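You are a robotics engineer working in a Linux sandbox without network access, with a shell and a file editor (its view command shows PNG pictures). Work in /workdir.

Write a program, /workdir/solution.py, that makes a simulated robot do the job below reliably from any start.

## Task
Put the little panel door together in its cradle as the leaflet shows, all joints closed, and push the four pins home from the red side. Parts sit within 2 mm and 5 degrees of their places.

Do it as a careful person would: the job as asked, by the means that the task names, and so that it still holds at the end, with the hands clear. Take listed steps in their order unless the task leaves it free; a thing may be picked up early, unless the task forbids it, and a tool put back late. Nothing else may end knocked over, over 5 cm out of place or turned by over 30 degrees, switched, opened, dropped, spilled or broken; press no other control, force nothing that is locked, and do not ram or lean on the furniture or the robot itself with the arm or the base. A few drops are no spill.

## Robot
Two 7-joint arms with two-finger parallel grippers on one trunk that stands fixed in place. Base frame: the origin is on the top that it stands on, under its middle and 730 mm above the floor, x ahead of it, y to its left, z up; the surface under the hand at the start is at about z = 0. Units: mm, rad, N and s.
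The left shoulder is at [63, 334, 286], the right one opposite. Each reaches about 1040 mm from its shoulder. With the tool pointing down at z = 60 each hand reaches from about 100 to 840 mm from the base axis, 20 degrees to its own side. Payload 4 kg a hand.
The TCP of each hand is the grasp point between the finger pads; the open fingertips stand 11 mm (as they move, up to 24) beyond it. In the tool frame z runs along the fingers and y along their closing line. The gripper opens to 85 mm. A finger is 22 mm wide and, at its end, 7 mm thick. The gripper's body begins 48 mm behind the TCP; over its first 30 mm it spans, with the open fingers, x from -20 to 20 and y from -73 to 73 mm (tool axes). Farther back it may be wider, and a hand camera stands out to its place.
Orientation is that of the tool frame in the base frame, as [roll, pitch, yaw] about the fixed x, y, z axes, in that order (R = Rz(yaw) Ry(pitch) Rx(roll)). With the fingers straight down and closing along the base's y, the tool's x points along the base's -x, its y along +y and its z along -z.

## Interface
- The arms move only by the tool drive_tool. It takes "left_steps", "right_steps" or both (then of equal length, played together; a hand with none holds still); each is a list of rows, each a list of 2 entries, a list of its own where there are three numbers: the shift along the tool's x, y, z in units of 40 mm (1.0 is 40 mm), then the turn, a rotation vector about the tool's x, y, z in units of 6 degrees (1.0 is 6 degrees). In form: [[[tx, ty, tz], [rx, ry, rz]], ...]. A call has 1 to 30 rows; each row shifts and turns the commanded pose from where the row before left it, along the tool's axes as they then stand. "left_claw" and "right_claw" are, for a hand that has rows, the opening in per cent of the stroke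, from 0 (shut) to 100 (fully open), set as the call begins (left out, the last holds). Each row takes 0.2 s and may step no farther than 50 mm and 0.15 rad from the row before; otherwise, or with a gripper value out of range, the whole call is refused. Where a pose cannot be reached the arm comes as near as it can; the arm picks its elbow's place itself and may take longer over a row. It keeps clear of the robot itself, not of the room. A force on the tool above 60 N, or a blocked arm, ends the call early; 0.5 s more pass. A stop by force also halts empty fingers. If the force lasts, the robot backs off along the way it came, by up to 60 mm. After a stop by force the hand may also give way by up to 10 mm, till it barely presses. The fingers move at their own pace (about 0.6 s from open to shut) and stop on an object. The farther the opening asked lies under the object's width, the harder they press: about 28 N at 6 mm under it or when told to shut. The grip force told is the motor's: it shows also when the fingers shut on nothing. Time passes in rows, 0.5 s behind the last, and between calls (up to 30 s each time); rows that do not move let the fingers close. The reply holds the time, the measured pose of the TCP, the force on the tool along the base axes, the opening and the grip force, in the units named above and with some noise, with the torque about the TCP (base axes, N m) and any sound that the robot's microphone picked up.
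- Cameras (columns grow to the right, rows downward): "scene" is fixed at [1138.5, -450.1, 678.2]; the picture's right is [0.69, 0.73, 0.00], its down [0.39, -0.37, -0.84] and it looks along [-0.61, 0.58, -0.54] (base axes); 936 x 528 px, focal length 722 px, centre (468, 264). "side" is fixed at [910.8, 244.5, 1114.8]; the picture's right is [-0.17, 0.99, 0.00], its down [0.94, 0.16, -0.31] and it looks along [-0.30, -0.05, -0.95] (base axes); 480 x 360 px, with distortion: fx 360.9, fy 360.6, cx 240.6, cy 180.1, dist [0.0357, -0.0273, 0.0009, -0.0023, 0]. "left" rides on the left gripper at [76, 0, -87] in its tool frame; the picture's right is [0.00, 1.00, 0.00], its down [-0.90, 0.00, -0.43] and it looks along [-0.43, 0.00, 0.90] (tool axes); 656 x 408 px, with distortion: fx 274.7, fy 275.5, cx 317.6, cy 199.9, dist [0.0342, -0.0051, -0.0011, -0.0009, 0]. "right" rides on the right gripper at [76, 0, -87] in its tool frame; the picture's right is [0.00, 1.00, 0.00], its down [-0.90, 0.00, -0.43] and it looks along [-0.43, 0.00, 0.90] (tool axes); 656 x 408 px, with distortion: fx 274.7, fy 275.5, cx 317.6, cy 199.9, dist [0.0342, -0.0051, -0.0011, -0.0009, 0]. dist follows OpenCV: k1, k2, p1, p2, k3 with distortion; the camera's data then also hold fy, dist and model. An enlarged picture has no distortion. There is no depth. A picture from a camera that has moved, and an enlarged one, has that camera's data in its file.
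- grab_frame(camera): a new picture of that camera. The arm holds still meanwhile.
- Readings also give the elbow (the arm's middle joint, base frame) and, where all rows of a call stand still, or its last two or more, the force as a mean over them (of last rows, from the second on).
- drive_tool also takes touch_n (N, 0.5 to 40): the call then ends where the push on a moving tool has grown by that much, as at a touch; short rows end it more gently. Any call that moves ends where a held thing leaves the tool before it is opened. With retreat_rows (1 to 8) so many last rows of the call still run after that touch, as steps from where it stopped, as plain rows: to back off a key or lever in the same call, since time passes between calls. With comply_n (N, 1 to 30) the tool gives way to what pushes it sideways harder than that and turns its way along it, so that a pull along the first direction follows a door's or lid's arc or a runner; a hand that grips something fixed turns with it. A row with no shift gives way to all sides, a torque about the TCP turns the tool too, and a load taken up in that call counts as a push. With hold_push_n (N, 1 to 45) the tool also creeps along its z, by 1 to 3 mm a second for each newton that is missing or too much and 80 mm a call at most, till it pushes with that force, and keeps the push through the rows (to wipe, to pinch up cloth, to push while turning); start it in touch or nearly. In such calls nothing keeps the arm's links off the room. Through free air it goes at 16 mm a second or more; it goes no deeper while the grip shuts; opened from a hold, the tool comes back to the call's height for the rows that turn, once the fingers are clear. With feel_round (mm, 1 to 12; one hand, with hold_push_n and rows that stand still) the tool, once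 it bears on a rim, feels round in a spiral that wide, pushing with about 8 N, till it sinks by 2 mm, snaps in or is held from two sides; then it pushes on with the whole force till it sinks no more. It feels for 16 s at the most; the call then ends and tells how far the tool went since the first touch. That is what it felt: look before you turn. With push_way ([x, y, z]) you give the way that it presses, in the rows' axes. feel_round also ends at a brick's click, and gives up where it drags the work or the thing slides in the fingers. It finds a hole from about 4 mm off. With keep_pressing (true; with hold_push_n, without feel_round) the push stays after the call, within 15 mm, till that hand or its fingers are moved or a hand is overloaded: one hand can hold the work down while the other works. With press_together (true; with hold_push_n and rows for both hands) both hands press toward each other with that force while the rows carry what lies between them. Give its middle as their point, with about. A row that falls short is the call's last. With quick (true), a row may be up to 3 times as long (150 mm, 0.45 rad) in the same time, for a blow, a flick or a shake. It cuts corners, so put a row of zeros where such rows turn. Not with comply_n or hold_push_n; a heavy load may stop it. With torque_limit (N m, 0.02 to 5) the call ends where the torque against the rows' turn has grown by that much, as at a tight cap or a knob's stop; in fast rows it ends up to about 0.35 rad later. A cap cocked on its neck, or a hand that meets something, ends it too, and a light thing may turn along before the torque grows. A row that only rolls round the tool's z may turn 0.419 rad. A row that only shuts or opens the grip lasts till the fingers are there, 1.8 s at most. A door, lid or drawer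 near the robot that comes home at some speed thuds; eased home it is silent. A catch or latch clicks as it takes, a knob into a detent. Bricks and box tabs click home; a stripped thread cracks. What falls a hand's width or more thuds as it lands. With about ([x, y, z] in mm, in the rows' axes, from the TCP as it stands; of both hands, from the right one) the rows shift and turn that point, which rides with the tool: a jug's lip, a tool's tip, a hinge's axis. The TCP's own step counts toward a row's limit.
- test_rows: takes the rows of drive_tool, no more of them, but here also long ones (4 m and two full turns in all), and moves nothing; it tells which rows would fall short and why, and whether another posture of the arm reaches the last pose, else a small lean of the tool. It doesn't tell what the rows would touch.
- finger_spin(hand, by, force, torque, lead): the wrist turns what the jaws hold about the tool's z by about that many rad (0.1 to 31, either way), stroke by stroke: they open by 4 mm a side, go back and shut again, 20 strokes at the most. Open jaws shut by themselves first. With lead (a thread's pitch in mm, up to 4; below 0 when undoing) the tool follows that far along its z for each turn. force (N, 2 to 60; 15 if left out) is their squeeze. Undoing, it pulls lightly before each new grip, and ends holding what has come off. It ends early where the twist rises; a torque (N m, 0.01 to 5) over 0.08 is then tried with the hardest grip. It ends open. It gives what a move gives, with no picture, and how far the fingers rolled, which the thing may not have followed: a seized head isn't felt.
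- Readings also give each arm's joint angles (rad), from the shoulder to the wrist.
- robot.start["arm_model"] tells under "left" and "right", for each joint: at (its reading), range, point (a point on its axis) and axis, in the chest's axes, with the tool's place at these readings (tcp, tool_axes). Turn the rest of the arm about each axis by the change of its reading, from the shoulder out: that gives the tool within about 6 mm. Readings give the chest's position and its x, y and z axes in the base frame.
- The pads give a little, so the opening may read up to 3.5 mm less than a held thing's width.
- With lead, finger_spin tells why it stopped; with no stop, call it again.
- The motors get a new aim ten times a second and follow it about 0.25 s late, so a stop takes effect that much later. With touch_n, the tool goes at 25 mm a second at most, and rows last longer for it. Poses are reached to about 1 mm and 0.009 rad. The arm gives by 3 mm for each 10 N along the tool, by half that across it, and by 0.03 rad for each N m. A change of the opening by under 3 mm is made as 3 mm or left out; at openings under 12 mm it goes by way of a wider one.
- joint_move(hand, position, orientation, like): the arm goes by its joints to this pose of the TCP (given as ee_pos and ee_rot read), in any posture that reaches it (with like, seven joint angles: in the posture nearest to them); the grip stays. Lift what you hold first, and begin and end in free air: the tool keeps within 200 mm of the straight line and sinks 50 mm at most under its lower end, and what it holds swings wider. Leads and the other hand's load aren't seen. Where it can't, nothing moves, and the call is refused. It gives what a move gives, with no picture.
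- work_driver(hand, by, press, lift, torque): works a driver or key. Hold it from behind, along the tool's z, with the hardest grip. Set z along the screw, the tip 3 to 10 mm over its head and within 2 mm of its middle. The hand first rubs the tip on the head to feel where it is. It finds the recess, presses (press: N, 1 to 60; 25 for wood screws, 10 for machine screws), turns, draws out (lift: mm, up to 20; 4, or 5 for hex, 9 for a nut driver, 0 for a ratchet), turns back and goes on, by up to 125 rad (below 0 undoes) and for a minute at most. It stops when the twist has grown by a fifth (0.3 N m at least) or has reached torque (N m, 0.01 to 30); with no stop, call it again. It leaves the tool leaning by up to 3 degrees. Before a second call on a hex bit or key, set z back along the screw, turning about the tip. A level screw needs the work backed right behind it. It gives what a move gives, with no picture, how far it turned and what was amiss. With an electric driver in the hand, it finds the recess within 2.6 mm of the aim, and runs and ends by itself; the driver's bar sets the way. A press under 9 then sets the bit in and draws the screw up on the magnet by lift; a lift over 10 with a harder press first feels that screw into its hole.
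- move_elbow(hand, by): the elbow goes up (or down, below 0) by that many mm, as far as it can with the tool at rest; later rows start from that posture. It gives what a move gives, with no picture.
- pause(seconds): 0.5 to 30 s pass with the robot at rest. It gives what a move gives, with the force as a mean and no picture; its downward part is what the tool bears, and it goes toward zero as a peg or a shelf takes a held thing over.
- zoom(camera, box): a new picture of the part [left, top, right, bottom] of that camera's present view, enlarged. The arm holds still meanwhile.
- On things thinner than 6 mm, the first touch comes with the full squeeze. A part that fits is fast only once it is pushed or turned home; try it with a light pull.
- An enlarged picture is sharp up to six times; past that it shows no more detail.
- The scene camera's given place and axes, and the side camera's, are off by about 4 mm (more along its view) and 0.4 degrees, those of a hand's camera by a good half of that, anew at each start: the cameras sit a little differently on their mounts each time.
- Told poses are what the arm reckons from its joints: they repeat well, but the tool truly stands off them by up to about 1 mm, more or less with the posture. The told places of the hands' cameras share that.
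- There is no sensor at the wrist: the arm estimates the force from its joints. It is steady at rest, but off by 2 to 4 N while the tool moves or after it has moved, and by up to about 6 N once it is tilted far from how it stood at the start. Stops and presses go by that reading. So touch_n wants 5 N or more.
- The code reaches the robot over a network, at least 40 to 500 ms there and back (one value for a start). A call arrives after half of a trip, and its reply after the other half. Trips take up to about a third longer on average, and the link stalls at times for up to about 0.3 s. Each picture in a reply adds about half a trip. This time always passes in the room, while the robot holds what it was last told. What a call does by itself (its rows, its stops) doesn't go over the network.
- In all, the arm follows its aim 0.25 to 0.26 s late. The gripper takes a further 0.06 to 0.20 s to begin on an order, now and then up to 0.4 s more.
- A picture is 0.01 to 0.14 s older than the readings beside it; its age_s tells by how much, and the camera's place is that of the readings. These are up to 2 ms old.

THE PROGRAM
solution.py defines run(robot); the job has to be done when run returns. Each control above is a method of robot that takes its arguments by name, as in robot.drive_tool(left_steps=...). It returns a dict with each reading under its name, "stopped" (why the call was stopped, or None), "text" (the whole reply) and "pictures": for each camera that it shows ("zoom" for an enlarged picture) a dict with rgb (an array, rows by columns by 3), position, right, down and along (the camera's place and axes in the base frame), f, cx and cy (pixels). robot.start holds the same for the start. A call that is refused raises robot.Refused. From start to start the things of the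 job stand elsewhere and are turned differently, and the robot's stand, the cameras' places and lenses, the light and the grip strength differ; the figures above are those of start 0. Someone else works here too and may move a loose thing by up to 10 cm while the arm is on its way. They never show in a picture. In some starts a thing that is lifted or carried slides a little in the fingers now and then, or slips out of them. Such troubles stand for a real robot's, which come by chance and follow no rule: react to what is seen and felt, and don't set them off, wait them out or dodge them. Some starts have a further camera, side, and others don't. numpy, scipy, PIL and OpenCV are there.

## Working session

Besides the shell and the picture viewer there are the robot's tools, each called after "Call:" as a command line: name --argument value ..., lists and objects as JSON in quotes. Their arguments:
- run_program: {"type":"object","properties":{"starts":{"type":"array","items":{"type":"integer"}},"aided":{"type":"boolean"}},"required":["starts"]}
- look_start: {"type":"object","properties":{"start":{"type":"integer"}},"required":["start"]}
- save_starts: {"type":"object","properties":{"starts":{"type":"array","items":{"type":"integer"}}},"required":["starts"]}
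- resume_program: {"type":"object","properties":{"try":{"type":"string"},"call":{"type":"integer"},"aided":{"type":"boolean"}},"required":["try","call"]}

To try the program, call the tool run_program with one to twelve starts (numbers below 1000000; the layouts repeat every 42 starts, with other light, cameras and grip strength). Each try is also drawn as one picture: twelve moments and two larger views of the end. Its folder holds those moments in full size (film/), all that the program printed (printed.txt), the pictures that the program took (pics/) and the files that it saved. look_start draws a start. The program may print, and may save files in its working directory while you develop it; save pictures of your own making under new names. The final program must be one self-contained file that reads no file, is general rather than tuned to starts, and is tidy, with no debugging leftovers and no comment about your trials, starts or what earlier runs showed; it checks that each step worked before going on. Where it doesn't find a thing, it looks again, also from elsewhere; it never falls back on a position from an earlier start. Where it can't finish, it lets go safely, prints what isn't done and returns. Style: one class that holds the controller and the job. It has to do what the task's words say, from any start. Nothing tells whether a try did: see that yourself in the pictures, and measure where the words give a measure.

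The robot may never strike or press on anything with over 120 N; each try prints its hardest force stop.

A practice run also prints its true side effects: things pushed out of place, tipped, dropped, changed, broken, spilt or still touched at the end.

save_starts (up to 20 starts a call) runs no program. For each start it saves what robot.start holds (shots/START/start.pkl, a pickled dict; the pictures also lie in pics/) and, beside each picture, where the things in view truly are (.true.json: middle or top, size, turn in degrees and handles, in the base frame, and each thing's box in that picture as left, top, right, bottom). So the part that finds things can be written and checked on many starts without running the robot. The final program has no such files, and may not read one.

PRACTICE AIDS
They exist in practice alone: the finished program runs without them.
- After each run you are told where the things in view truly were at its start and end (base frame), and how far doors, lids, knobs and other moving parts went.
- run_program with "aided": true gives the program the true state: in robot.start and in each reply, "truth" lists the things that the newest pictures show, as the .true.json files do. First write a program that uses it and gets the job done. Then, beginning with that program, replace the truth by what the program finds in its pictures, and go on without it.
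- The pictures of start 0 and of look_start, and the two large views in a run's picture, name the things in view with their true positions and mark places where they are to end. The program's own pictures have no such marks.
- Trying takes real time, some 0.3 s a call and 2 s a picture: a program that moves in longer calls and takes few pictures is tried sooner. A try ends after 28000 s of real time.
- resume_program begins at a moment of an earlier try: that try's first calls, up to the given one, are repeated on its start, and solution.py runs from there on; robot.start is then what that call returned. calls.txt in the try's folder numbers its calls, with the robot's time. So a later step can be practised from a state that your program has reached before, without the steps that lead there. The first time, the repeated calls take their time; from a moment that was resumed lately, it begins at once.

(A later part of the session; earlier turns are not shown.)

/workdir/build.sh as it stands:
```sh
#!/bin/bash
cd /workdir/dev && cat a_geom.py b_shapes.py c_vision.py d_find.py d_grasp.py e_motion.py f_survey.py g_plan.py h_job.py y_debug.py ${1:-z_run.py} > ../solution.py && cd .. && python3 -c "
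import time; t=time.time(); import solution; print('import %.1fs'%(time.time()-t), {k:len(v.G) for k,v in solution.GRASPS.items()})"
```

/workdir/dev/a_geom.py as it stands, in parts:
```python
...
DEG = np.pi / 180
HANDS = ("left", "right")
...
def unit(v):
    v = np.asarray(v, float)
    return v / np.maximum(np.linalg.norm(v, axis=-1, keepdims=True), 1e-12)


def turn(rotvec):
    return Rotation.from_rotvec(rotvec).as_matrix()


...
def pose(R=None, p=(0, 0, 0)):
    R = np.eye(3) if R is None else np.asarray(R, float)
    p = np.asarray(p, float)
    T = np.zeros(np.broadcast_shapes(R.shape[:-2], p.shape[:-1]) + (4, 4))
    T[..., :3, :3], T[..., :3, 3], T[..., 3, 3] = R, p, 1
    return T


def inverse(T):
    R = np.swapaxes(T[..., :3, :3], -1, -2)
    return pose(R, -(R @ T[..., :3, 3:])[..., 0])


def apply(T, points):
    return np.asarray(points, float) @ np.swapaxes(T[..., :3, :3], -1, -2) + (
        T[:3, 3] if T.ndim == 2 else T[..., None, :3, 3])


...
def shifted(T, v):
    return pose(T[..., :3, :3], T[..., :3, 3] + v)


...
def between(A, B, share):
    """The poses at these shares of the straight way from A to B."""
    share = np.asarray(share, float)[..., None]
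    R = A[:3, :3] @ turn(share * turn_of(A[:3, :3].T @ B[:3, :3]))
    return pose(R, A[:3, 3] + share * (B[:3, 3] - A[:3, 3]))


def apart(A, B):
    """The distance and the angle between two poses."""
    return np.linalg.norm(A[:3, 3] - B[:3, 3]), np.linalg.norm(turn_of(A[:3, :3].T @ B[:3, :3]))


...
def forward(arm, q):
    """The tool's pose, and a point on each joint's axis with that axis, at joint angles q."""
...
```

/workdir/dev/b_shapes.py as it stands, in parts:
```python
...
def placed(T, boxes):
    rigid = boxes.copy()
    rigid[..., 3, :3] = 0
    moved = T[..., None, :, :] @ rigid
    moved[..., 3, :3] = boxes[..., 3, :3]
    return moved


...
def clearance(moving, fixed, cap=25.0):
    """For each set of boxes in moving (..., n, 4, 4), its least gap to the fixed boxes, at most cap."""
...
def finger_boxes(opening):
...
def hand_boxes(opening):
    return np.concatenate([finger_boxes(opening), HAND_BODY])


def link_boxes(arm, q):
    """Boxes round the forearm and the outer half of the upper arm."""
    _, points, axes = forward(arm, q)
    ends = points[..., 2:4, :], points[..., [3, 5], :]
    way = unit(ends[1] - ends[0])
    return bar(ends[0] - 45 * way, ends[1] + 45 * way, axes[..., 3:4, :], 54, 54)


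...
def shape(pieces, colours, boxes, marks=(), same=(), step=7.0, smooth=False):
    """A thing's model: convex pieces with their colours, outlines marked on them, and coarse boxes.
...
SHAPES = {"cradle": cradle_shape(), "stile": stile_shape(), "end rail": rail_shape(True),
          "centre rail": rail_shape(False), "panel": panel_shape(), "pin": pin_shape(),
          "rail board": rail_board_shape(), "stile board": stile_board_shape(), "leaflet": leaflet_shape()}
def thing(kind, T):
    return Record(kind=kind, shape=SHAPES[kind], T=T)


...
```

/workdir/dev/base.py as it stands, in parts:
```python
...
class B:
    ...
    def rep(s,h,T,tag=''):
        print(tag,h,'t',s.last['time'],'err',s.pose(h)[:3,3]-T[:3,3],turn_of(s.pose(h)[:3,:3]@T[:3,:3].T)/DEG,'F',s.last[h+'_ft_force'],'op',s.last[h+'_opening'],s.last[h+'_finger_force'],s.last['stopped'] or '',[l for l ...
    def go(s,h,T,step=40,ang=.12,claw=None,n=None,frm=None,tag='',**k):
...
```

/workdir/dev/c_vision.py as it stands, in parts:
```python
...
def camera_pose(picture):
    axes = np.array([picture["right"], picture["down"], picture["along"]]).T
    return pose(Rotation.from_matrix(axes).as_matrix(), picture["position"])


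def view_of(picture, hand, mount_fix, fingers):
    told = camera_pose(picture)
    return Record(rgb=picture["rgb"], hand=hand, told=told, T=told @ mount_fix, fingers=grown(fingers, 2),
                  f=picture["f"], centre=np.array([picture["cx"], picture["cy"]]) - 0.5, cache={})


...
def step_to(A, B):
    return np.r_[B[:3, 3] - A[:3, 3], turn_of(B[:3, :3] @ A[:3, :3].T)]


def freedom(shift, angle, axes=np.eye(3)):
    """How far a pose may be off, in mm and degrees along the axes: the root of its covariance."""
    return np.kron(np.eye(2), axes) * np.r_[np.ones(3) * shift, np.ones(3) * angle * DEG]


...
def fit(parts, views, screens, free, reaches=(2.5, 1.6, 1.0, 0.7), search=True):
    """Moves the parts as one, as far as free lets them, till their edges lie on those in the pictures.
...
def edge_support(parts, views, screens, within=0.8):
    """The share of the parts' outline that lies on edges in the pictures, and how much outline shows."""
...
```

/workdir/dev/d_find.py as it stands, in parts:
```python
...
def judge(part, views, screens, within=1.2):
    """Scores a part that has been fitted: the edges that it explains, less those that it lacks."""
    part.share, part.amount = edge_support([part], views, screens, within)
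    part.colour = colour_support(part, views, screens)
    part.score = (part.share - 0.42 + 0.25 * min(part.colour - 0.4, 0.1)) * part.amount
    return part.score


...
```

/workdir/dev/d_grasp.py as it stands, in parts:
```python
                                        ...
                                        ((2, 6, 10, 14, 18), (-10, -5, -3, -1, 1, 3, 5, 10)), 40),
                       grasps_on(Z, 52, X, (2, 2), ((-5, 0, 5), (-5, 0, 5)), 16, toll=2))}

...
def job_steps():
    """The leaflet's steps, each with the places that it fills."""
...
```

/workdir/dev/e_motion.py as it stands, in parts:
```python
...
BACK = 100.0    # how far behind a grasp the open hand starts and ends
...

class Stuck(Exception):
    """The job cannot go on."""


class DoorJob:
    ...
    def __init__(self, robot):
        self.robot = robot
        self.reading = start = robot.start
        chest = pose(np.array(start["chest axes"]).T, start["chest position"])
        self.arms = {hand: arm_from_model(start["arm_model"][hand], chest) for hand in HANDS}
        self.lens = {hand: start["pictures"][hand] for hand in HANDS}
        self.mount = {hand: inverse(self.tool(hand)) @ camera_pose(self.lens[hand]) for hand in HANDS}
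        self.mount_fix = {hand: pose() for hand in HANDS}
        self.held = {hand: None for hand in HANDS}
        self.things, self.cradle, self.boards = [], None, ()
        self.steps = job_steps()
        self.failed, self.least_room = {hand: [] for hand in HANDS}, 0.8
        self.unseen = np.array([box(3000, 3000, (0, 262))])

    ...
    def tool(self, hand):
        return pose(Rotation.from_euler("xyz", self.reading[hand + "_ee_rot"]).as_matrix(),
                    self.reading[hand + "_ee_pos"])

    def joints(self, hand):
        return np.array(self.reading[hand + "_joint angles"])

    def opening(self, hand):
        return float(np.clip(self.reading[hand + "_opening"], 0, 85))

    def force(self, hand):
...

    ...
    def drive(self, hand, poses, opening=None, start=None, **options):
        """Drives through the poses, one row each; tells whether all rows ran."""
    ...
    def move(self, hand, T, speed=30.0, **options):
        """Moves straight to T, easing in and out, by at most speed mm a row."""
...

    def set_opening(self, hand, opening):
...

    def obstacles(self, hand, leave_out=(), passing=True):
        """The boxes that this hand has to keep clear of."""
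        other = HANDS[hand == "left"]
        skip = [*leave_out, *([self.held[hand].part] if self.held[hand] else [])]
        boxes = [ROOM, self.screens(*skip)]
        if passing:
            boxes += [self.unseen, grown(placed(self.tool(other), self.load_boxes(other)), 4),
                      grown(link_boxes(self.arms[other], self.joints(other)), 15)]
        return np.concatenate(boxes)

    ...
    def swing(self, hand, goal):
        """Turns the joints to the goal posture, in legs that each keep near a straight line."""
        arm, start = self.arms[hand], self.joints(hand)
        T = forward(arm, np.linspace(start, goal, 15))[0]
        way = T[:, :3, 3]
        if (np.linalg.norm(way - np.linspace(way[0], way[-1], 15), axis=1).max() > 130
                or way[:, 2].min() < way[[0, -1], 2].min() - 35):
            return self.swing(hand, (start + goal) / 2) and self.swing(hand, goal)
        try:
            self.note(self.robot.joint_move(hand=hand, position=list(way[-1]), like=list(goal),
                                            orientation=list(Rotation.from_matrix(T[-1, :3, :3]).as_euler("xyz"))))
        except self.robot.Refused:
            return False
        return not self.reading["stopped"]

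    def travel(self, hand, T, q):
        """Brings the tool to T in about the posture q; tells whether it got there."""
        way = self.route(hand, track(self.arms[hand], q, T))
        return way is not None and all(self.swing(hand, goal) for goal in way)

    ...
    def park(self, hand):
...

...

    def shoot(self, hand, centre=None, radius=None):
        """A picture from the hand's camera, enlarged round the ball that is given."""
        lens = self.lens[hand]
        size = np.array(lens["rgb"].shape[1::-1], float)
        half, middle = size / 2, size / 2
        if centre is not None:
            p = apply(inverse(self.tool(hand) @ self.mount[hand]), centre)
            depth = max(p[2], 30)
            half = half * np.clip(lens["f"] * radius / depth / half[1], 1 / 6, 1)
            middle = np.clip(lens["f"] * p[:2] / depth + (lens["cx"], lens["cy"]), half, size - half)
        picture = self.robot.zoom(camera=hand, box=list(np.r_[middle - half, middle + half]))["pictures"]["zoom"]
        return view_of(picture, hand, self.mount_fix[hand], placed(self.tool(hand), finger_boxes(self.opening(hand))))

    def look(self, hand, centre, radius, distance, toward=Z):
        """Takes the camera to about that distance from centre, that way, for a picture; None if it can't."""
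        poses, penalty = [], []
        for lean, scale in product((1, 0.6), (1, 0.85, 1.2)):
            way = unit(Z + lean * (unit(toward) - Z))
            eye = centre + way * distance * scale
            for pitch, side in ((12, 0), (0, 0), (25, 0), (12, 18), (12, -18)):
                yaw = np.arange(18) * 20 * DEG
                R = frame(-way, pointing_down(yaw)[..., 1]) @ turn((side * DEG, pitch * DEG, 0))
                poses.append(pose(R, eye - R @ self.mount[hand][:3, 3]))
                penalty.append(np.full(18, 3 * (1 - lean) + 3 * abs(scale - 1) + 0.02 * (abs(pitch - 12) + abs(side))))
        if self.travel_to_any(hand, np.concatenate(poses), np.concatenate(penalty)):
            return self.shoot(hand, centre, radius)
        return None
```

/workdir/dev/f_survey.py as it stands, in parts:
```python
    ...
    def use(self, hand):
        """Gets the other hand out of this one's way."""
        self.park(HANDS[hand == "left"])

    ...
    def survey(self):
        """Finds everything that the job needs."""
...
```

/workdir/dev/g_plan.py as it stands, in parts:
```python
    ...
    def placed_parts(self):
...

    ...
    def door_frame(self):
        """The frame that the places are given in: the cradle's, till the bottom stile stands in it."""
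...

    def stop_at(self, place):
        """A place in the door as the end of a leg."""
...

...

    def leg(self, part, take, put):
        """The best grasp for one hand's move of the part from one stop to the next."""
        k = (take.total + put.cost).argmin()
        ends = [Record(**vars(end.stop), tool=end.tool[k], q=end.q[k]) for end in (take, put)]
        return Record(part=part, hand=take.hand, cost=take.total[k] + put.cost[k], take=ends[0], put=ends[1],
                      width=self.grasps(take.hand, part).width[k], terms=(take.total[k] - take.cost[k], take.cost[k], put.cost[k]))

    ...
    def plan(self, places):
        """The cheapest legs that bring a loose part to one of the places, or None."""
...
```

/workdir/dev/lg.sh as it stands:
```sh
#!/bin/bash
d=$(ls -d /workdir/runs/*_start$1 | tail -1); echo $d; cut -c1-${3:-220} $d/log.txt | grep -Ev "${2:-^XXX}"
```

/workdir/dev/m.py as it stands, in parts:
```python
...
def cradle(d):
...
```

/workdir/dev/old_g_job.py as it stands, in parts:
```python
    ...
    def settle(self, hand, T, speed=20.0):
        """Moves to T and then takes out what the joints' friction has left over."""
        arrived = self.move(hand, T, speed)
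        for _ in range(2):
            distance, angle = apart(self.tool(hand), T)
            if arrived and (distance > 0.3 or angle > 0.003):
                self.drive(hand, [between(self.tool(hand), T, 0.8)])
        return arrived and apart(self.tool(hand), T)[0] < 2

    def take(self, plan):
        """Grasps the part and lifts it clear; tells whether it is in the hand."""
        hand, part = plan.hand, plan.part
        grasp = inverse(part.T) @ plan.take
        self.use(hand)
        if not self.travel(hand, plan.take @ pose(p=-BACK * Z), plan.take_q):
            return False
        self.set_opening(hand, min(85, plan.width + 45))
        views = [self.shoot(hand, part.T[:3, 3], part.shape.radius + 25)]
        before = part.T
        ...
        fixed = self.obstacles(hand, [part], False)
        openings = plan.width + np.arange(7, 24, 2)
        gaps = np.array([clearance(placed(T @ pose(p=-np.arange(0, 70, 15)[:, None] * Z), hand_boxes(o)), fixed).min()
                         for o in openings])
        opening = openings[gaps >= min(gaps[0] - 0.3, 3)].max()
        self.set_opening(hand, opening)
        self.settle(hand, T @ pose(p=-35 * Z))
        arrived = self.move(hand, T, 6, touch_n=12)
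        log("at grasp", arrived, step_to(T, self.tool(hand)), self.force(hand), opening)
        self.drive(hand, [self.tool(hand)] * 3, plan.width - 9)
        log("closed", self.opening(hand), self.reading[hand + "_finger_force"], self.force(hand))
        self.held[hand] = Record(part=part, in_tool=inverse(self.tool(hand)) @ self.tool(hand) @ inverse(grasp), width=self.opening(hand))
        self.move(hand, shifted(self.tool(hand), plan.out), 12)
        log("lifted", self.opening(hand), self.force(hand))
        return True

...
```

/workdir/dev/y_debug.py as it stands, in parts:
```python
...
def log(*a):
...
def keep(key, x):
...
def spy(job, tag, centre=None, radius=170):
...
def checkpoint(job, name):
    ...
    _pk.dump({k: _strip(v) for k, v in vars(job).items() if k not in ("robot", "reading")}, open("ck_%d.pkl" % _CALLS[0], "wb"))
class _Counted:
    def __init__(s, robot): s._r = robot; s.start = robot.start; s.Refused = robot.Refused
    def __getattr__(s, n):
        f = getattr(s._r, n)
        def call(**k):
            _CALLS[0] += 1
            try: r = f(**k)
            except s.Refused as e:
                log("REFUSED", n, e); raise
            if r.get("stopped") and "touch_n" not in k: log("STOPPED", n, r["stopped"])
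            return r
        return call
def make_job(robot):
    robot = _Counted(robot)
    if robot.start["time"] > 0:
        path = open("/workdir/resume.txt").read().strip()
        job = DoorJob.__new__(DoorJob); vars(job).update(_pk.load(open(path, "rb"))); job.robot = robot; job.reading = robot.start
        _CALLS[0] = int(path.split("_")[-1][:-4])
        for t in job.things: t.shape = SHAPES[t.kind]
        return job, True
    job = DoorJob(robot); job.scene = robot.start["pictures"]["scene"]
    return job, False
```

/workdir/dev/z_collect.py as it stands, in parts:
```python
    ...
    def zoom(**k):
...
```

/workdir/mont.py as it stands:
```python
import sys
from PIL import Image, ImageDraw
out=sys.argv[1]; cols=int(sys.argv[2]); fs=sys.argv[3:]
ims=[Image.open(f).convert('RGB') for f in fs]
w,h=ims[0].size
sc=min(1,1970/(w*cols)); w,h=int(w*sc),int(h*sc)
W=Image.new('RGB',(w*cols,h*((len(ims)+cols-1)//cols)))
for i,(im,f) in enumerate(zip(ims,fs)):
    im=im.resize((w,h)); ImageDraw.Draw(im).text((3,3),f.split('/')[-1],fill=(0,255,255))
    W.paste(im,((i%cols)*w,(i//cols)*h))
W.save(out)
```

```bash
cd /workdir && sed -i 's/16, toll=2))/16, toll=6))/' dev/d_grasp.py && cat > dev/h_job.py <<'E'

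    # ------------------------------------------------------------ measuring a part

    def overview(self, centre, radius):
        """A picture from the scene camera, enlarged round the ball that is given."""
        robot = [placed(self.tool(hand), hand_boxes(self.opening(hand))) for hand in HANDS]
        robot += [link_boxes(self.arms[hand], self.joints(hand)) for hand in HANDS]
        picture = self.zoom("scene", camera_pose(self.lens["scene"]), centre, radius)
        return view_of(picture, self.mount_fix["scene"], np.concatenate(robot))

    def register(self, view, parts):
        """Corrects the scene camera's pose by these parts in its view; tells whether they show well enough."""
        seen, screens = [thing(part.kind, part.T) for part in parts], self.screens(*parts)
        for shift, angle in ((2, 0.15),) if self.registered else ((9, 0.4), (3, 0.4)):
            fit(seen, [view], screens, freedom(shift, angle))
        share, amount = edge_support(seen, [view], screens)
        log("  scene", step_to(parts[0].T, seen[0].T), share, amount)
        view.T = parts[0].T @ inverse(seen[0].T) @ view.T
        if share < 0.5 or amount < 60:
            return False
        self.mount_fix["scene"], self.registered = inverse(view.told) @ view.T, True
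        return True

    def sight(self, hand, part, place, free):
        """Measures the door, and the part at or near its place in it; tells whether the part shows."""
        door = [self.cradle, *(other for other in self.placed_parts() if other is not part)]
        middle, radius = part.T[:3, 3], part.shape.radius + 45
        views = [self.shoot(hand, middle, radius)]
        was = self.cradle.T
        fit(door, views, self.screens(*door), freedom((1.5, 1.5, 0.7), (0.1, 0.1, 0.3)))
        log("  door", step_to(was, self.cradle.T), edge_support(door, views, self.screens(*door)))
        far = self.overview((middle + self.stop_at(place).T[:3, 3]) / 2, radius + 50)
        views += [far] * self.register(far, door)
        if door[1:]:
            was = door[1].T
            fit(door[1:], views, self.screens(*door[1:]), freedom((0.4, 0.3, 0.15), (0.4, 0.05, 0.1), self.cradle.T[:3, :3]),
                search=False)
            log("  parts", step_to(was, door[1].T), edge_support(door[1:], views, self.screens(*door[1:])))
        was = part.T
        keep("sight", (views, part.kind, part.T, [(t.kind, t.T) for t in door], self.tool(hand), free))
        fit([part], views, self.screens(part), free)
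        log("  part", step_to(was, part.T), [edge_support([part], [v], self.screens(part)) for v in views])
        picture("own", views[0], self.things), picture("far", far, self.things)
        if self.held[hand]:
            self.held[hand].in_tool = inverse(self.tool(hand)) @ part.T
        return edge_support([part], views, self.screens(part))[0] > 0.4

    def slide(self, hand, shift, angle):
        """The freedom of a part between the hand's pads."""
        return freedom((shift, 0.4, shift), (0.4, angle, 0.4), self.tool(hand)[:3, :3])

    # ------------------------------------------------------------ taking and leaving

    def settle(self, hand, T, speed=20.0):
        """Moves to T and then takes out what the joints' friction has left over."""
        arrived = self.move(hand, T, speed)
        for _ in range(2):
            distance, angle = apart(self.tool(hand), T)
            if arrived and (distance > 0.3 or angle > 0.003):
                self.drive(hand, [between(self.tool(hand), T, 0.8)])
        return arrived and apart(self.tool(hand), T)[0] < 2

    def advance(self, hand, T, pace, force):
        """Goes toward T at pace mm a row till the push has grown by force; returns the distance left."""
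        rows = int(np.ceil(apart(self.tool(hand), T)[0] / pace))
        self.drive(hand, between(self.tool(hand), T, np.arange(1, rows + 1) / rows), touch_n=force)
        return apart(self.tool(hand), T)[0]

    def roomy_opening(self, hand, part, T, width):
        """The widest opening at which the hand can come to T or leave it."""
        fixed, way = self.obstacles(hand, [part], False), T @ pose(p=-np.arange(0, 70, 15)[:, None] * Z)
        openings = width + np.arange(7, 24, 2)
        gaps = np.array([clearance(placed(way, hand_boxes(opening)), fixed).min() for opening in openings])
        return openings[gaps >= min(gaps[0] - 0.3, 3)].max()

    def holding(self, hand):
        return bool(self.held[hand]) and abs(self.opening(hand) - self.held[hand].width) < 3.5

    def release(self, hand):
        """Opens the hand and draws it back along its axis."""
        hold, self.held[hand] = self.held[hand], None
        self.set_opening(hand, self.roomy_opening(hand, hold.part, self.tool(hand), hold.width))
        self.move(hand, self.tool(hand) @ pose(p=-BACK * Z), 20)

    def take(self, leg):
        """Grasps the part and lifts it clear; tells whether it is in the hand."""
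        hand, part, giver = leg.hand, leg.part, other_hand(leg.hand)
        grasp = inverse(leg.take.T) @ leg.take.tool
        if not leg.take.aloft:
            self.use(hand)
        if not self.travel(hand, leg.take.tool @ pose(p=-BACK * Z), leg.take.q):
            return False
        self.set_opening(hand, min(85, leg.width + 45))
        views, screens = [self.shoot(hand, part.T[:3, 3], part.shape.radius + 25)], self.screens(part)
        before = part.T
        keep("hover", (views, part.kind, before, screens))
        fit([part], views, screens, freedom((2, 2, 0.7), np.minimum(1.0 / DEG / part.shape.radius, 4)))
        judge(part, views, screens)
        log("hover", part.kind, step_to(before, part.T), part.share, part.amount, part.colour)
        picture("hover", views[0], self.things)
        if part.share < 0.4:
            self.lose(part)
            return False
        T = part.T @ grasp
        self.set_opening(hand, self.roomy_opening(hand, part, T, leg.width))
        self.settle(hand, T @ pose(p=-35 * Z))
        left = self.advance(hand, T, 4, 10)
        log("at grasp", step_to(T, self.tool(hand)), self.force(hand), self.opening(hand))
        self.held[hand] = Record(part=part, in_tool=inverse(self.tool(hand)) @ part.T @ pose(p=(0, 0, 0)), width=leg.width)
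        if left < 4:
            self.set_opening(hand, 0)
        log("closed", self.opening(hand), self.reading[hand + "_finger_force"], self.force(hand))
        if not self.holding(hand):
            self.release(hand)
            return False
        self.held[hand].in_tool[1, 3] = inverse(grasp)[1, 3]
        if leg.take.aloft:
            self.release(giver)
            self.park(giver)
        self.move(hand, shifted(self.tool(hand), leg.take.out), 12)
        log("lifted", self.opening(hand), self.force(hand))
        return self.holding(hand)

    def bring(self, leg):
        """Carries the part to where its way into the stop begins."""
        return self.travel(leg.hand, shifted(leg.put.tool, leg.put.out), leg.put.q) and self.holding(leg.hand)

    def set_down(self, leg):
        """Lays the part on a board."""
        hand, part = leg.hand, leg.part
        fit([part], [self.shoot(hand, part.T[:3, 3], part.shape.radius + 25)], self.screens(part), self.slide(hand, 2, 3))
        self.held[hand].in_tool = inverse(self.tool(hand)) @ part.T
        T = self.tool_for(hand, leg.put.T)
        self.move(hand, shifted(T, 10 * Z), 15)
        left = self.advance(hand, shifted(T, -3 * Z), 1, 6)
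        log("set down", left, self.force(hand))
        self.release(hand)
        part.T[2, 3] = leg.put.T[2, 3]
        return True

    def tool_for(self, hand, T):
        """The tool's pose that holds the part at T, or as it is there by its symmetry."""
        hold = self.held[hand]
        if hold.part.kind == "pin":
            axis = hold.part.T[:3, 2]
            T = pose(turn(np.cross(axis, T[:3, 2])) @ hold.part.T[:3, :3], T[:3, 3])
        else:
            T = min((T @ same for same in hold.part.shape.same), key=lambda T: apart(T, hold.part.T)[1])
        return T @ inverse(hold.in_tool)

    def insert(self, leg):
        """Lines the part up with its place and pushes it home."""
        hand, part, place = leg.hand, leg.part, leg.put.place
        out = unit(leg.put.out)

        def short_by(distance):
            return self.tool_for(hand, shifted(self.stop_at(place).T, distance * out))

        def report(tag):
            R = self.door_frame()[:3, :3]
            log(tag, (self.tool(hand) - short_by(0))[:3, 3] @ R, (self.force(hand) - base) @ R, self.opening(hand),
                self.reading["stopped"], self.reading.get("sound", ""))

        self.settle(hand, short_by(place.depth + 15))
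        self.sight(hand, part, place, self.slide(hand, 3, 3))
        self.settle(hand, short_by(place.depth + 4))
        self.sight(hand, part, place, self.slide(hand, 1, 0.7))
        self.settle(hand, short_by(place.depth + 4))
        base = self.force(hand)
        left = self.advance(hand, short_by(place.depth - 8), 1.2, 12)
        report("entered")
        if left < 3 and part.kind != "pin":
            left = self.advance(hand, short_by(6), 4, 14)
            report("near")
        if part.kind == "pin":
            for k in range(40):
                self.drive(hand, [shifted(self.tool(hand), -0.75 * out), shifted(self.tool(hand), -1.5 * out)])
                report("  push")
                if (self.force(hand) - base) @ out > 32 or (self.tool(hand) - short_by(0))[:3, 3] @ out < -8:
                    break
        else:
            self.advance(hand, short_by(-8), 1, 12)
            report("pressed")
        spy(self, place.name)
        push = (self.force(hand) - base) @ out
        self.drive(hand, [shifted(self.tool(hand), max(0.15 * push, 0) * out)])
        report("eased")
        self.release(hand)
        home = self.stop_at(place).T
        part.T, place.part = home, part
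        self.sight(hand, part, place, freedom(2, 0.5))
        log("RESULT", place.name, step_to(home, part.T)[:3] @ home[:3, :3], truths(self))
        part.T = self.stop_at(place).T if place is not self.steps[0][0] else part.T
        return True

    def lose(self, part):
        raise Stuck("lost " + part.kind)

    def carry_out(self, leg):
        if not (self.take(leg) and self.bring(leg)):
            return False
        return leg.put.aloft or (self.insert(leg) if leg.put.place else self.set_down(leg))

    def fill(self, step):
        while places := [place for place in step if not place.part]:
            legs = self.plan(places)
            if not legs:
                raise Stuck("no way for the " + places[0].name)
            log("PLAN", legs[-1].put.place.name, [(l.hand, np.array(l.terms), l.width, l.take.tool[:3, 2], l.put.tool[:3, 2]) for l in legs], self.reading["time"])
            if not all(self.carry_out(leg) for leg in legs):
                raise Stuck("failed")
            checkpoint(self, legs[-1].put.place.name)
E
python3 - <<'E'
import re
p='/workdir/dev/e_motion.py'; s=open(p).read()
old=s[s.index("    def shoot("):s.index("    def look(")]
new='''    def zoom(self, camera, T, centre, radius):
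        """A picture from the camera, which stands at T, enlarged round the ball that is given."""
        lens, p = self.lens[camera], apply(inverse(T), centre)
        size, depth = np.array(lens["rgb"].shape[1::-1], float), max(p[2], 30)
        half = size / 2 * np.clip(2 * lens["f"] * radius / depth / size[1], 1 / 6, 1)
        middle = np.clip(lens["f"] * p[:2] / depth + (lens["cx"], lens["cy"]), half, size - half)
        return self.robot.zoom(camera=camera, box=list(np.r_[middle - half, middle + half]))["pictures"]["zoom"]

    def shoot(self, hand, centre, radius):
        """A view from the hand's camera as it stands."""
        picture = self.zoom(hand, self.tool(hand) @ self.mount[hand], centre, radius)
        other = other_hand(hand)
        return view_of(picture, self.mount_fix[hand], np.concatenate(
            [placed(self.tool(hand), finger_boxes(self.opening(hand))), placed(self.tool(other), hand_boxes(self.opening(other)))]))

'''
s=s.replace(old,new)
s=s.replace('self.lens = {hand: start["pictures"][hand] for hand in HANDS}','self.lens = start["pictures"]')
s=s.replace('self.mount_fix = {hand: pose() for hand in HANDS}','self.mount_fix, self.registered = {camera: pose() for camera in self.lens}, False')
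s=s.replace('other = HANDS[hand == "left"]','other = other_hand(hand)')
s=s.replace('class Stuck(','def other_hand(hand):\n    return HANDS[hand == "left"]\n\n\nclass Stuck(')
open(p,'w').write(s)
p='/workdir/dev/f_survey.py'; s=open(p).read()
s=s.replace('self.park(HANDS[hand == "left"])','self.park(other_hand(hand))'); open(p,'w').write(s)
p='/workdir/dev/c_vision.py'; s=open(p).read()
s=s.replace('def view_of(picture, hand, mount_fix, fingers):','def view_of(picture, mount_fix, fingers):').replace('rgb=picture["rgb"], hand=hand, ','rgb=picture["rgb"], '); open(p,'w').write(s)
p='/workdir/dev/y_debug.py'; s=open(p).read()
s=s.replace('''            if r.get("stopped") and''','''            if r.get("truth"): _TRUTH[:] = r["truth"]
            if r.get("stopped") and''')
s=s.replace('class _Counted:','''_TRUTH = []
def truths(job):
    F = inverse(job.cradle.T)
    return [(t["name"].split()[-1], apply(F, t.get("centre", t.get("top"))), t.get("tilt")) for t in _TRUTH if np.linalg.norm(apply(F, t.get("centre", t.get("top")))[:2] / (150, 70)) < 1.2]
class _Counted:''')
s=s.replace('''        for t in job.things: t.shape = SHAPES[t.kind]
''','''        for t in job.things: t.shape = SHAPES[t.kind]
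        for k, v in dict(failed={h: [] for h in HANDS}, least_room=0.8, registered=False).items(): vars(job).setdefault(k, v)
        job.lens.setdefault("scene", job.scene); job.mount_fix.setdefault("scene", pose())
        if not any(p.part for st in job.steps for p in st): job.steps = job_steps()
''')
open(p,'w').write(s)
E
cat > dev/z_run.py <<'E'
def run(robot):
    job, resumed = make_job(robot)
    if not resumed:
        job.survey(); checkpoint(job, "survey")
    for step in job.steps: job.fill(step)
E
sed -i 's/^    def leg(self, part, take, put):/    @np.errstate(invalid="ignore")\n    def leg(self, part, take, put):/' dev/g_plan.py
./build.sh; echo /workdir/runs/011_start3/ck_66.pkl > resume.txt
```

```text
import 1.7s {'stile': 534, 'end rail': 1042, 'centre rail': 521, 'panel': 104, 'pin': 712}
```

Call:
resume_program --try "011_start3" --call 66 --aided true

```text
start 3: the program crashed; ended at 365 s after 141 calls; force stops 0; side effects: door rail2 is still touched; picture: runs/012_start3/film.png
truly, at the start (base frame, mm): door cradle middle [510.0, 180.0, 32.0], turned 90.0 degrees; oak stile middle [536.0, -76.0, 27.0], turned -178.0 degrees; oak stile middle [539.0, -146.0, 27.0], turned -178.0 degrees; drawbore pin middle [545.0, -105.0, 16.0], turned -76.0 degrees; drawbore pin middle [613.0, -189.0, 17.0], turned 76.0 degrees; drawbore pin middle [652.0, -178.0, 16.0], turned -9.0 degrees; drawbore pin middle [466.0, -260.0, 17.0], turned 93.0 degrees; oak end rail middle [402.0, 383.0, 18.0], turned 167.0 degrees; oak centre rail middle [486.0, 605.0, 18.0], turned 29.0 degrees; oak end rail middle [369.0, 528.0, 14.0], turned -5.0 degrees; raised walnut panel middle [648.0, 441.0, 78.0], turned 91.0 degrees; raised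 walnut panel middle [551.0, 519.0, 78.0], turned 91.0 degrees; door leaflet middle [261.0, 194.0, 133.0], turned 91.0 degrees; rail and panel board middle [547.0, 479.0, 25.0], turned 91.0 degrees; stile and pin board middle [539.0, -161.0, 18.0], turned 92.0 degrees
truly, at the end (base frame, mm): door cradle middle [510.0, 180.0, 32.0], turned 90.0 degrees; oak stile middle [510.0, 180.0, 57.0], turned -90.0 degrees; oak stile middle [539.0, -146.0, 27.0], turned -178.0 degrees; drawbore pin middle [545.0, -105.0, 16.0], turned -76.0 degrees; drawbore pin middle [613.0, -189.0, 17.0], turned 76.0 degrees; drawbore pin middle [652.0, -178.0, 16.0], turned -9.0 degrees; drawbore pin middle [466.0, -260.0, 17.0], turned 93.0 degrees; oak end rail middle [510.0, 297.0, 134.0], turned -90.0 degrees; oak centre rail middle [510.0, 180.0, 134.0], turned -90.0 degrees; oak end rail middle [476.0, -64.0, 143.0], turned -88.0 degrees; raised walnut panel middle [648.0, 441.0, 78.0], turned 91.0 degrees; raised walnut panel middle [551.0, 519.0, 78.0], turned 91.0 degrees; stile and pin board middle [539.0, -161.0, 18.0], turned 92.0 degrees; door leaflet middle [261.0, 194.0, 133.0], turned 91.0 degrees; black star knob middle [415.0, -605.0, 14.0], turned -90.0 degrees; orange featherboard middle [316.0, -410.0, 7.0], turned -179.0 degrees
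Traceback (most recent call last):
  File "solution.py", line 1860, in run
    for step in job.steps: job.fill(step)
                           ~~~~~~~~^^^^^^
  File "solution.py", line 1789, in fill
    raise Stuck("failed")
<run_path>.Stuck: failed
```

```bash
cd /workdir; dev/lg.sh 3 '^XXX' 260; ls runs/012_start3/*.jpg | wc -l
```

```text
/workdir/runs/012_start3
66 PLAN bottom stile ((left [1.8 0.0 2.8] 18 [-0.0 -0.0 -1.0] [-0.0 0.0 -1.0])) 150.70
70 hover stile [1.4 1.5 0.8][-0.0 -0.0 -0.1] 0.95 220.58 0.86
75 at grasp [-0.6 -0.5 -0.9][-0.0 -0.0 -0.1] [1.4 0.2 0.8] 41.20
76 closed 18.00 29.40 [0.9 0.8 2.4]
77 lifted 18.00 [-0.3 -0.1 -0.9]
82   door [-0.1 0.2 -0.1][0.0 -0.0 -0.1] (0.75 152.99)
83   scene [9.0 -0.6 7.7][0.2 -0.4 0.2] 0.74 355.10
83   part [-0.0 0.7 -1.6][0.0 -0.0 -0.1] ((0.85 191.14) (0.85 107.40))
87   door [0.1 -0.0 -0.1][0.0 0.0 -0.0] (0.72 163.89)
88   scene [-0.5 1.2 -0.6][-0.0 -0.0 -0.0] 0.75 330.01
88   part [0.1 0.3 -0.1][0.2 0.0 0.0] ((0.88 191.29) (0.86 107.48))
92 entered [-0.3 -0.2 15.8] [-0.7 -0.6 1.4] 18.00 None 
93 near [0.4 -0.0 5.4] [-1.7 -0.0 -1.0] 18.00 None 
94 pressed [-0.0 -0.0 -0.2] [-1.9 0.7 0.8] 18.00 stopped in row 14 (left hand): the force on the tool changed by as much as was asked; the commanded pose now lies on the row's line, as far along as the tool got 
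96 eased [-0.0 -0.0 -0.2] [-1.7 0.2 0.5] 18.00 None 
99   door [0.0 0.0 0.0][0.0 0.0 -0.0] (0.79 267.79)
100   scene [-0.4 0.9 -0.8][0.0 0.0 -0.0] 0.77 360.85
100   part [0.3 -0.2 -0.2][0.1 -0.0 -0.0] ((0.91 213.76) (0.81 156.40))
100 RESULT bottom stile [-0.2 -0.3 -0.2] ((cradle [-2.0 -0.1 32.4] 0) (stile [-2.0 -0.1 57.4] 0))
100 CHECKPOINT bottom stile 195.80
100 PLAN centre rail ((left [0.3 3.5 0.4] 36 [0.4 -0.8 -0.4] [0.5 0.0 -0.9])) 195.80
104 hover centre rail [-0.2 0.4 -0.1][0.2 -0.2 0.1] 0.89 121.52 0.86
109 at grasp [0.7 -0.7 -0.7][-0.0 -0.0 0.1] [1.8 1.4 0.0] 45.20
110 closed 36.00 30.00 [2.4 1.5 0.0]
111 lifted 36.00 [1.9 1.5 -0.8]
118   door [-0.3 -0.3 0.1][0.0 -0.0 0.0] (0.76 524.27)
119   scene [0.5 -0.0 0.2][-0.0 0.0 0.0] 0.82 554.30
119   parts [0.0 -0.1 0.0][-0.0 0.0 -0.0] (0.80 435.77)
119   part [1.3 1.0 -0.6][-0.3 0.0 -0.3] ((0.57 74.76) (0.84 156.78))
123   door [-0.1 -0.2 -0.1][-0.0 -0.0 0.0] (0.74 484.33)
124   scene [0.2 0.2 0.1][-0.0 0.0 0.0] 0.82 559.80
124   parts [0.0 -0.1 0.1][-0.0 0.0 -0.0] (0.78 394.36)
124   part [0.2 -0.1 0.6][0.0 -0.0 -0.2] ((0.62 59.31) (0.84 155.86))
128 entered [-0.2 0.1 16.6] [-0.2 -0.5 0.7] 36.00 None 
129 near [0.6 0.6 5.6] [0.0 -1.4 0.9] 36.00 None 
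130 pressed [0.3 -0.6 0.6] [-0.8 -0.4 -0.2] 36.00 stopped in row 13 (left hand): the force on the tool changed by as much as was asked; the commanded pose now lies on the row's line, as far along as the tool got 
132 eased [0.2 -0.7 0.8] [-1.0 0.2 0.3] 36.00 None 
135   door [-0.1 0.1 -0.3][-0.0 -0.1 -0.0] (0.77 520.96)
136   scene [1.0 -2.0 1.8][-0.1 -0.2 0.1] 0.81 556.30
136   parts [-0.2 -0.1 0.0][-0.0 0.1 0.0] (0.80 363.84)
136   part [-0.4 0.4 -0.2][-0.2 0.3 0.0] ((0.73 98.06) (0.79 157.81))
136 RESULT centre rail [0.4 0.4 -0.2] ((cradle [-1.6 -0.8 32.7] 0) (stile [-1.6 -0.8 57.7] 0) (rail [-1.5 -0.8 134.7] 180))
136 CHECKPOINT centre rail 245.10
136 PLAN second end rail ((right [2.4 1.5 0.1] 36 [0.2 0.7 -0.7] [0.7 0.0 -0.7])) 245.10
142 hover end rail [-0.5 -1.4 -0.2][0.0 0.0 0.1] 0.89 116.99 0.91
147 at grasp [0.4 -0.2 -0.9][-0.1 0.0 0.0] [0.9 -0.6 1.4] 45.20
148 closed 36.00 29.80 [0.5 -0.7 1.3]
149 lifted 36.00 [0.6 -0.3 0.6]
156   door [-1.1 -1.3 -0.3][-0.1 -0.1 0.0] (0.77 422.03)
157   scene [0.9 1.8 -0.0][0.1 0.2 -0.0] 0.83 522.53
157   parts [-0.2 0.0 -0.1][-0.0 0.1 -0.0] (0.80 542.22)
157   part [-1.4 0.6 -0.6][-0.1 -0.1 0.3] ((0.71 107.83) (0.83 172.18))
161   door [-0.0 -0.1 0.1][-0.0 -0.0 0.0] (0.80 419.21)
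162   scene [-0.1 0.4 -0.4][0.1 0.0 -0.0] 0.83 535.82
162   parts [-0.1 0.0 -0.0][0.0 0.0 -0.0] (0.82 538.18)
162   part [-0.0 -0.1 0.1][0.0 0.2 0.1] ((0.73 107.76) (0.83 170.81))
166 entered [0.2 0.2 16.6] [-0.3 -0.1 0.7] 36.00 None 
167 near [-0.4 -0.4 5.6] [-0.2 0.7 0.1] 36.00 None 
168 pressed [0.0 -0.4 -0.4] [-1.9 2.0 9.1] 36.00 None 
170 eased [0.1 -0.5 -0.4] [-1.7 1.6 8.0] 36.00 None 
173   door [1.0 0.3 0.0][-0.1 -0.0 0.0] (0.75 659.75)
174   scene [-1.2 0.6 -0.5][0.0 0.1 -0.0] 0.83 567.21
174   parts [0.1 0.1 -0.0][0.0 -0.1 -0.0] (0.79 651.81)
174   part [1.0 0.2 -0.1][-0.0 -0.1 0.0] ((0.69 94.81) (0.82 163.84))
174 RESULT second end rail [-0.2 1.0 -0.1] ((cradle [-0.6 -1.0 33.0] 0) (stile [-0.7 -1.1 58.0] 0) (rail [116.1 -1.3 135.2] 180) (rail [-0.9 -1.3 135.0] 180))
174 CHECKPOINT second end rail 301.20
174 PLAN first end rail ((left [2.0 0.6 0.3] 36 [0.3 -0.3 -0.9] [-0.3 -0.0 -1.0]) (left [0.2 4.8 0.8] 36 [0.7 0.0 -0.7] [0.7 -0.0 -0.7])) 301.20
179 hover end rail [-0.5 -0.2 0.8][-0.0 -0.0 0.0] 0.90 136.79 0.92
184 at grasp [-0.0 -0.2 0.3][0.0 0.2 0.1] [0.9 1.9 0.7] 59.20
185 closed 36.00 29.70 [1.4 0.9 0.9]
186 lifted 36.00 [2.6 1.4 -0.6]
193 set down 2.98 [0.3 1.6 5.2]
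198 hover end rail [-1.5 -0.4 -0.2][0.1 -0.0 -0.3] 0.91 129.31 0.86
203 at grasp [-0.1 -0.8 -0.4][-0.0 0.2 0.1] [0.6 -0.3 0.7] 58.90
204 closed 36.00 30.00 [0.2 -0.1 0.4]
205 lifted 36.00 [-0.1 3.5 0.1]
207 REFUSED joint_move it found no way there; nothing moved
26
```

```bash
cd /workdir && python3 - <<'E'
p='/workdir/dev/e_motion.py'; s=open(p).read()
s=s.replace('''        except self.robot.Refused:
            return False
        return not self.reading["stopped"]
''','''        except self.robot.Refused:
            log("refused", hand, start, goal, way[0], way[-1], self.tool(other_hand(hand))[:3, 3])
            rows = 2 + int(np.abs(goal - start) @ (30, 30, 25, 25, 15, 15, 12))
            self.drive(hand, forward(arm, np.linspace(start, goal, rows)[1:])[0], start=T[0])
            log("by rows", self.joints(hand))
        return not self.reading["stopped"] and apart(self.tool(hand), T[-1])[0] < 15
''')
open(p,'w').write(s)
E
./build.sh; echo /workdir/runs/012_start3/ck_174.pkl > resume.txt; sed -n '172,176p' runs/012_start3/calls.txt; python3 mont.py pics/a.png 2 runs/012_start3/o_{083_own,083_far,119_own,119_far}.jpg
```

```text
import 1.7s {'stile': 534, 'end rail': 1042, 'centre rail': 521, 'panel': 104, 'pin': 712}
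172 301.2 s drive_tool
173 301.3 s zoom
174 301.5 s zoom
175 305.8 s joint_move
176 308.6 s joint_move
```

View /workdir/pics/a.png

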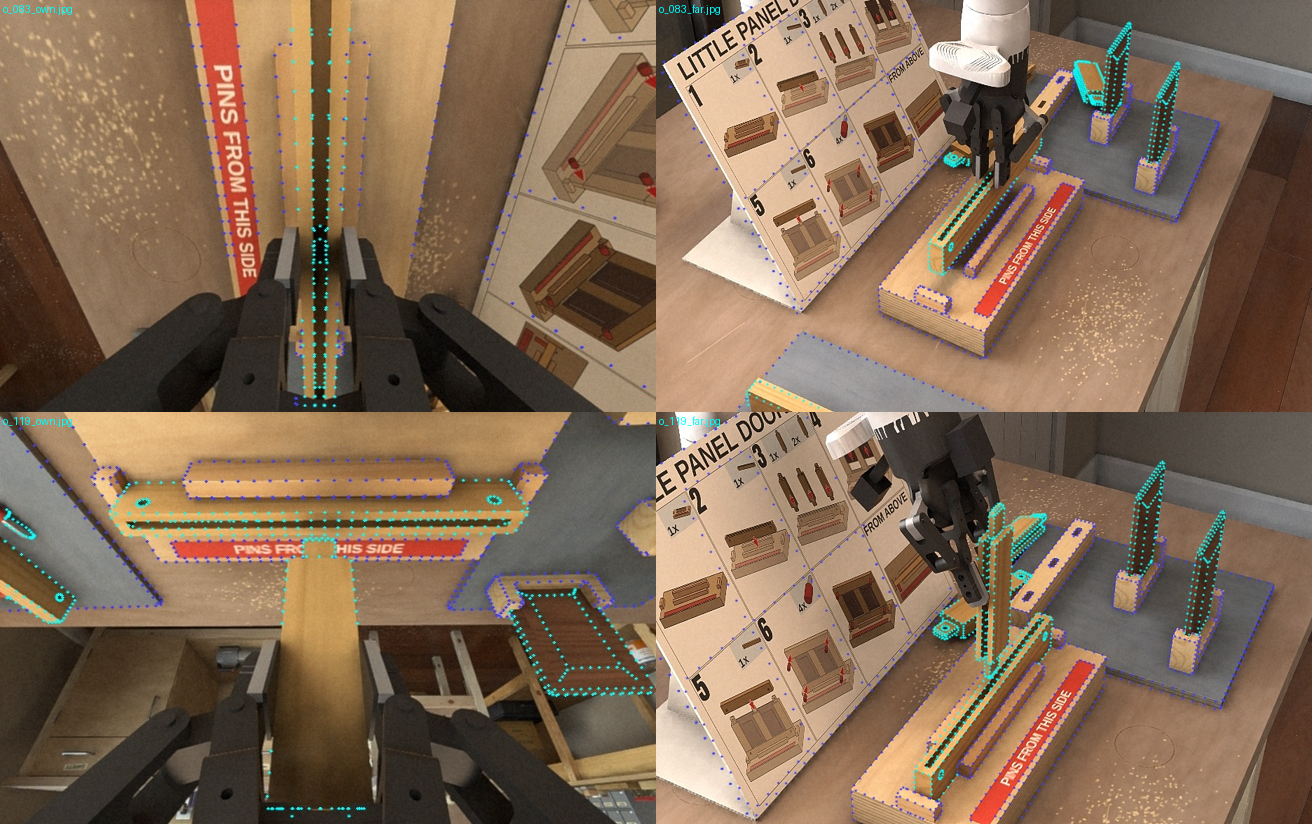

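Call:
resume_program --try "012_start3" --call 174 --aided true

```text
start 3: the program ran to its end; ended at 889 s after 404 calls; force stops 0; side effects: none; picture: runs/013_start3/film.png
truly, at the start (base frame, mm): door cradle middle [510.0, 180.0, 32.0], turned 90.0 degrees; oak stile middle [536.0, -76.0, 27.0], turned -178.0 degrees; oak stile middle [539.0, -146.0, 27.0], turned -178.0 degrees; drawbore pin middle [545.0, -105.0, 16.0], turned -76.0 degrees; drawbore pin middle [613.0, -189.0, 17.0], turned 76.0 degrees; drawbore pin middle [652.0, -178.0, 16.0], turned -9.0 degrees; drawbore pin middle [466.0, -260.0, 17.0], turned 93.0 degrees; oak end rail middle [402.0, 383.0, 18.0], turned 167.0 degrees; oak centre rail middle [486.0, 605.0, 18.0], turned 29.0 degrees; oak end rail middle [369.0, 528.0, 14.0], turned -5.0 degrees; raised walnut panel middle [648.0, 441.0, 78.0], turned 91.0 degrees; raised walnut panel middle [551.0, 519.0, 78.0], turned 91.0 degrees; door leaflet middle [261.0, 194.0, 133.0], turned 91.0 degrees; rail and panel board middle [547.0, 479.0, 25.0], turned 91.0 degrees; stile and pin board middle [539.0, -161.0, 18.0], turned 92.0 degrees
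truly, at the end (base frame, mm): door cradle middle [502.0, 179.0, 32.0], turned 90.0 degrees; oak stile middle [502.0, 179.0, 57.0], turned -90.0 degrees; oak stile middle [502.0, 179.0, 211.0], turned 90.0 degrees; drawbore pin middle [514.0, 296.0, 63.0], turned 89.0 degrees; drawbore pin middle [513.0, 63.0, 63.0], turned -88.0 degrees; drawbore pin middle [514.0, 62.0, 205.0], turned -76.0 degrees; drawbore pin middle [513.0, 296.0, 205.0], turned 91.0 degrees; oak end rail middle [502.0, 296.0, 134.0], turned -90.0 degrees; oak centre rail middle [502.0, 179.0, 134.0], turned -90.0 degrees; oak end rail middle [502.0, 62.0, 134.0], turned 90.0 degrees; raised walnut panel middle [502.0, 237.0, 134.0], turned 90.0 degrees; raised walnut panel middle [502.0, 121.0, 134.0], turned 90.0 degrees; rail and panel board middle [547.0, 479.0, 25.0], turned 91.0 degrees; door leaflet middle [261.0, 194.0, 133.0], turned 91.0 degrees; black star knob middle [415.0, -605.0, 14.0], turned -90.0 degrees; featherboard leaflet middle [46.0, -720.0, 133.0], turned 90.0 degrees
```

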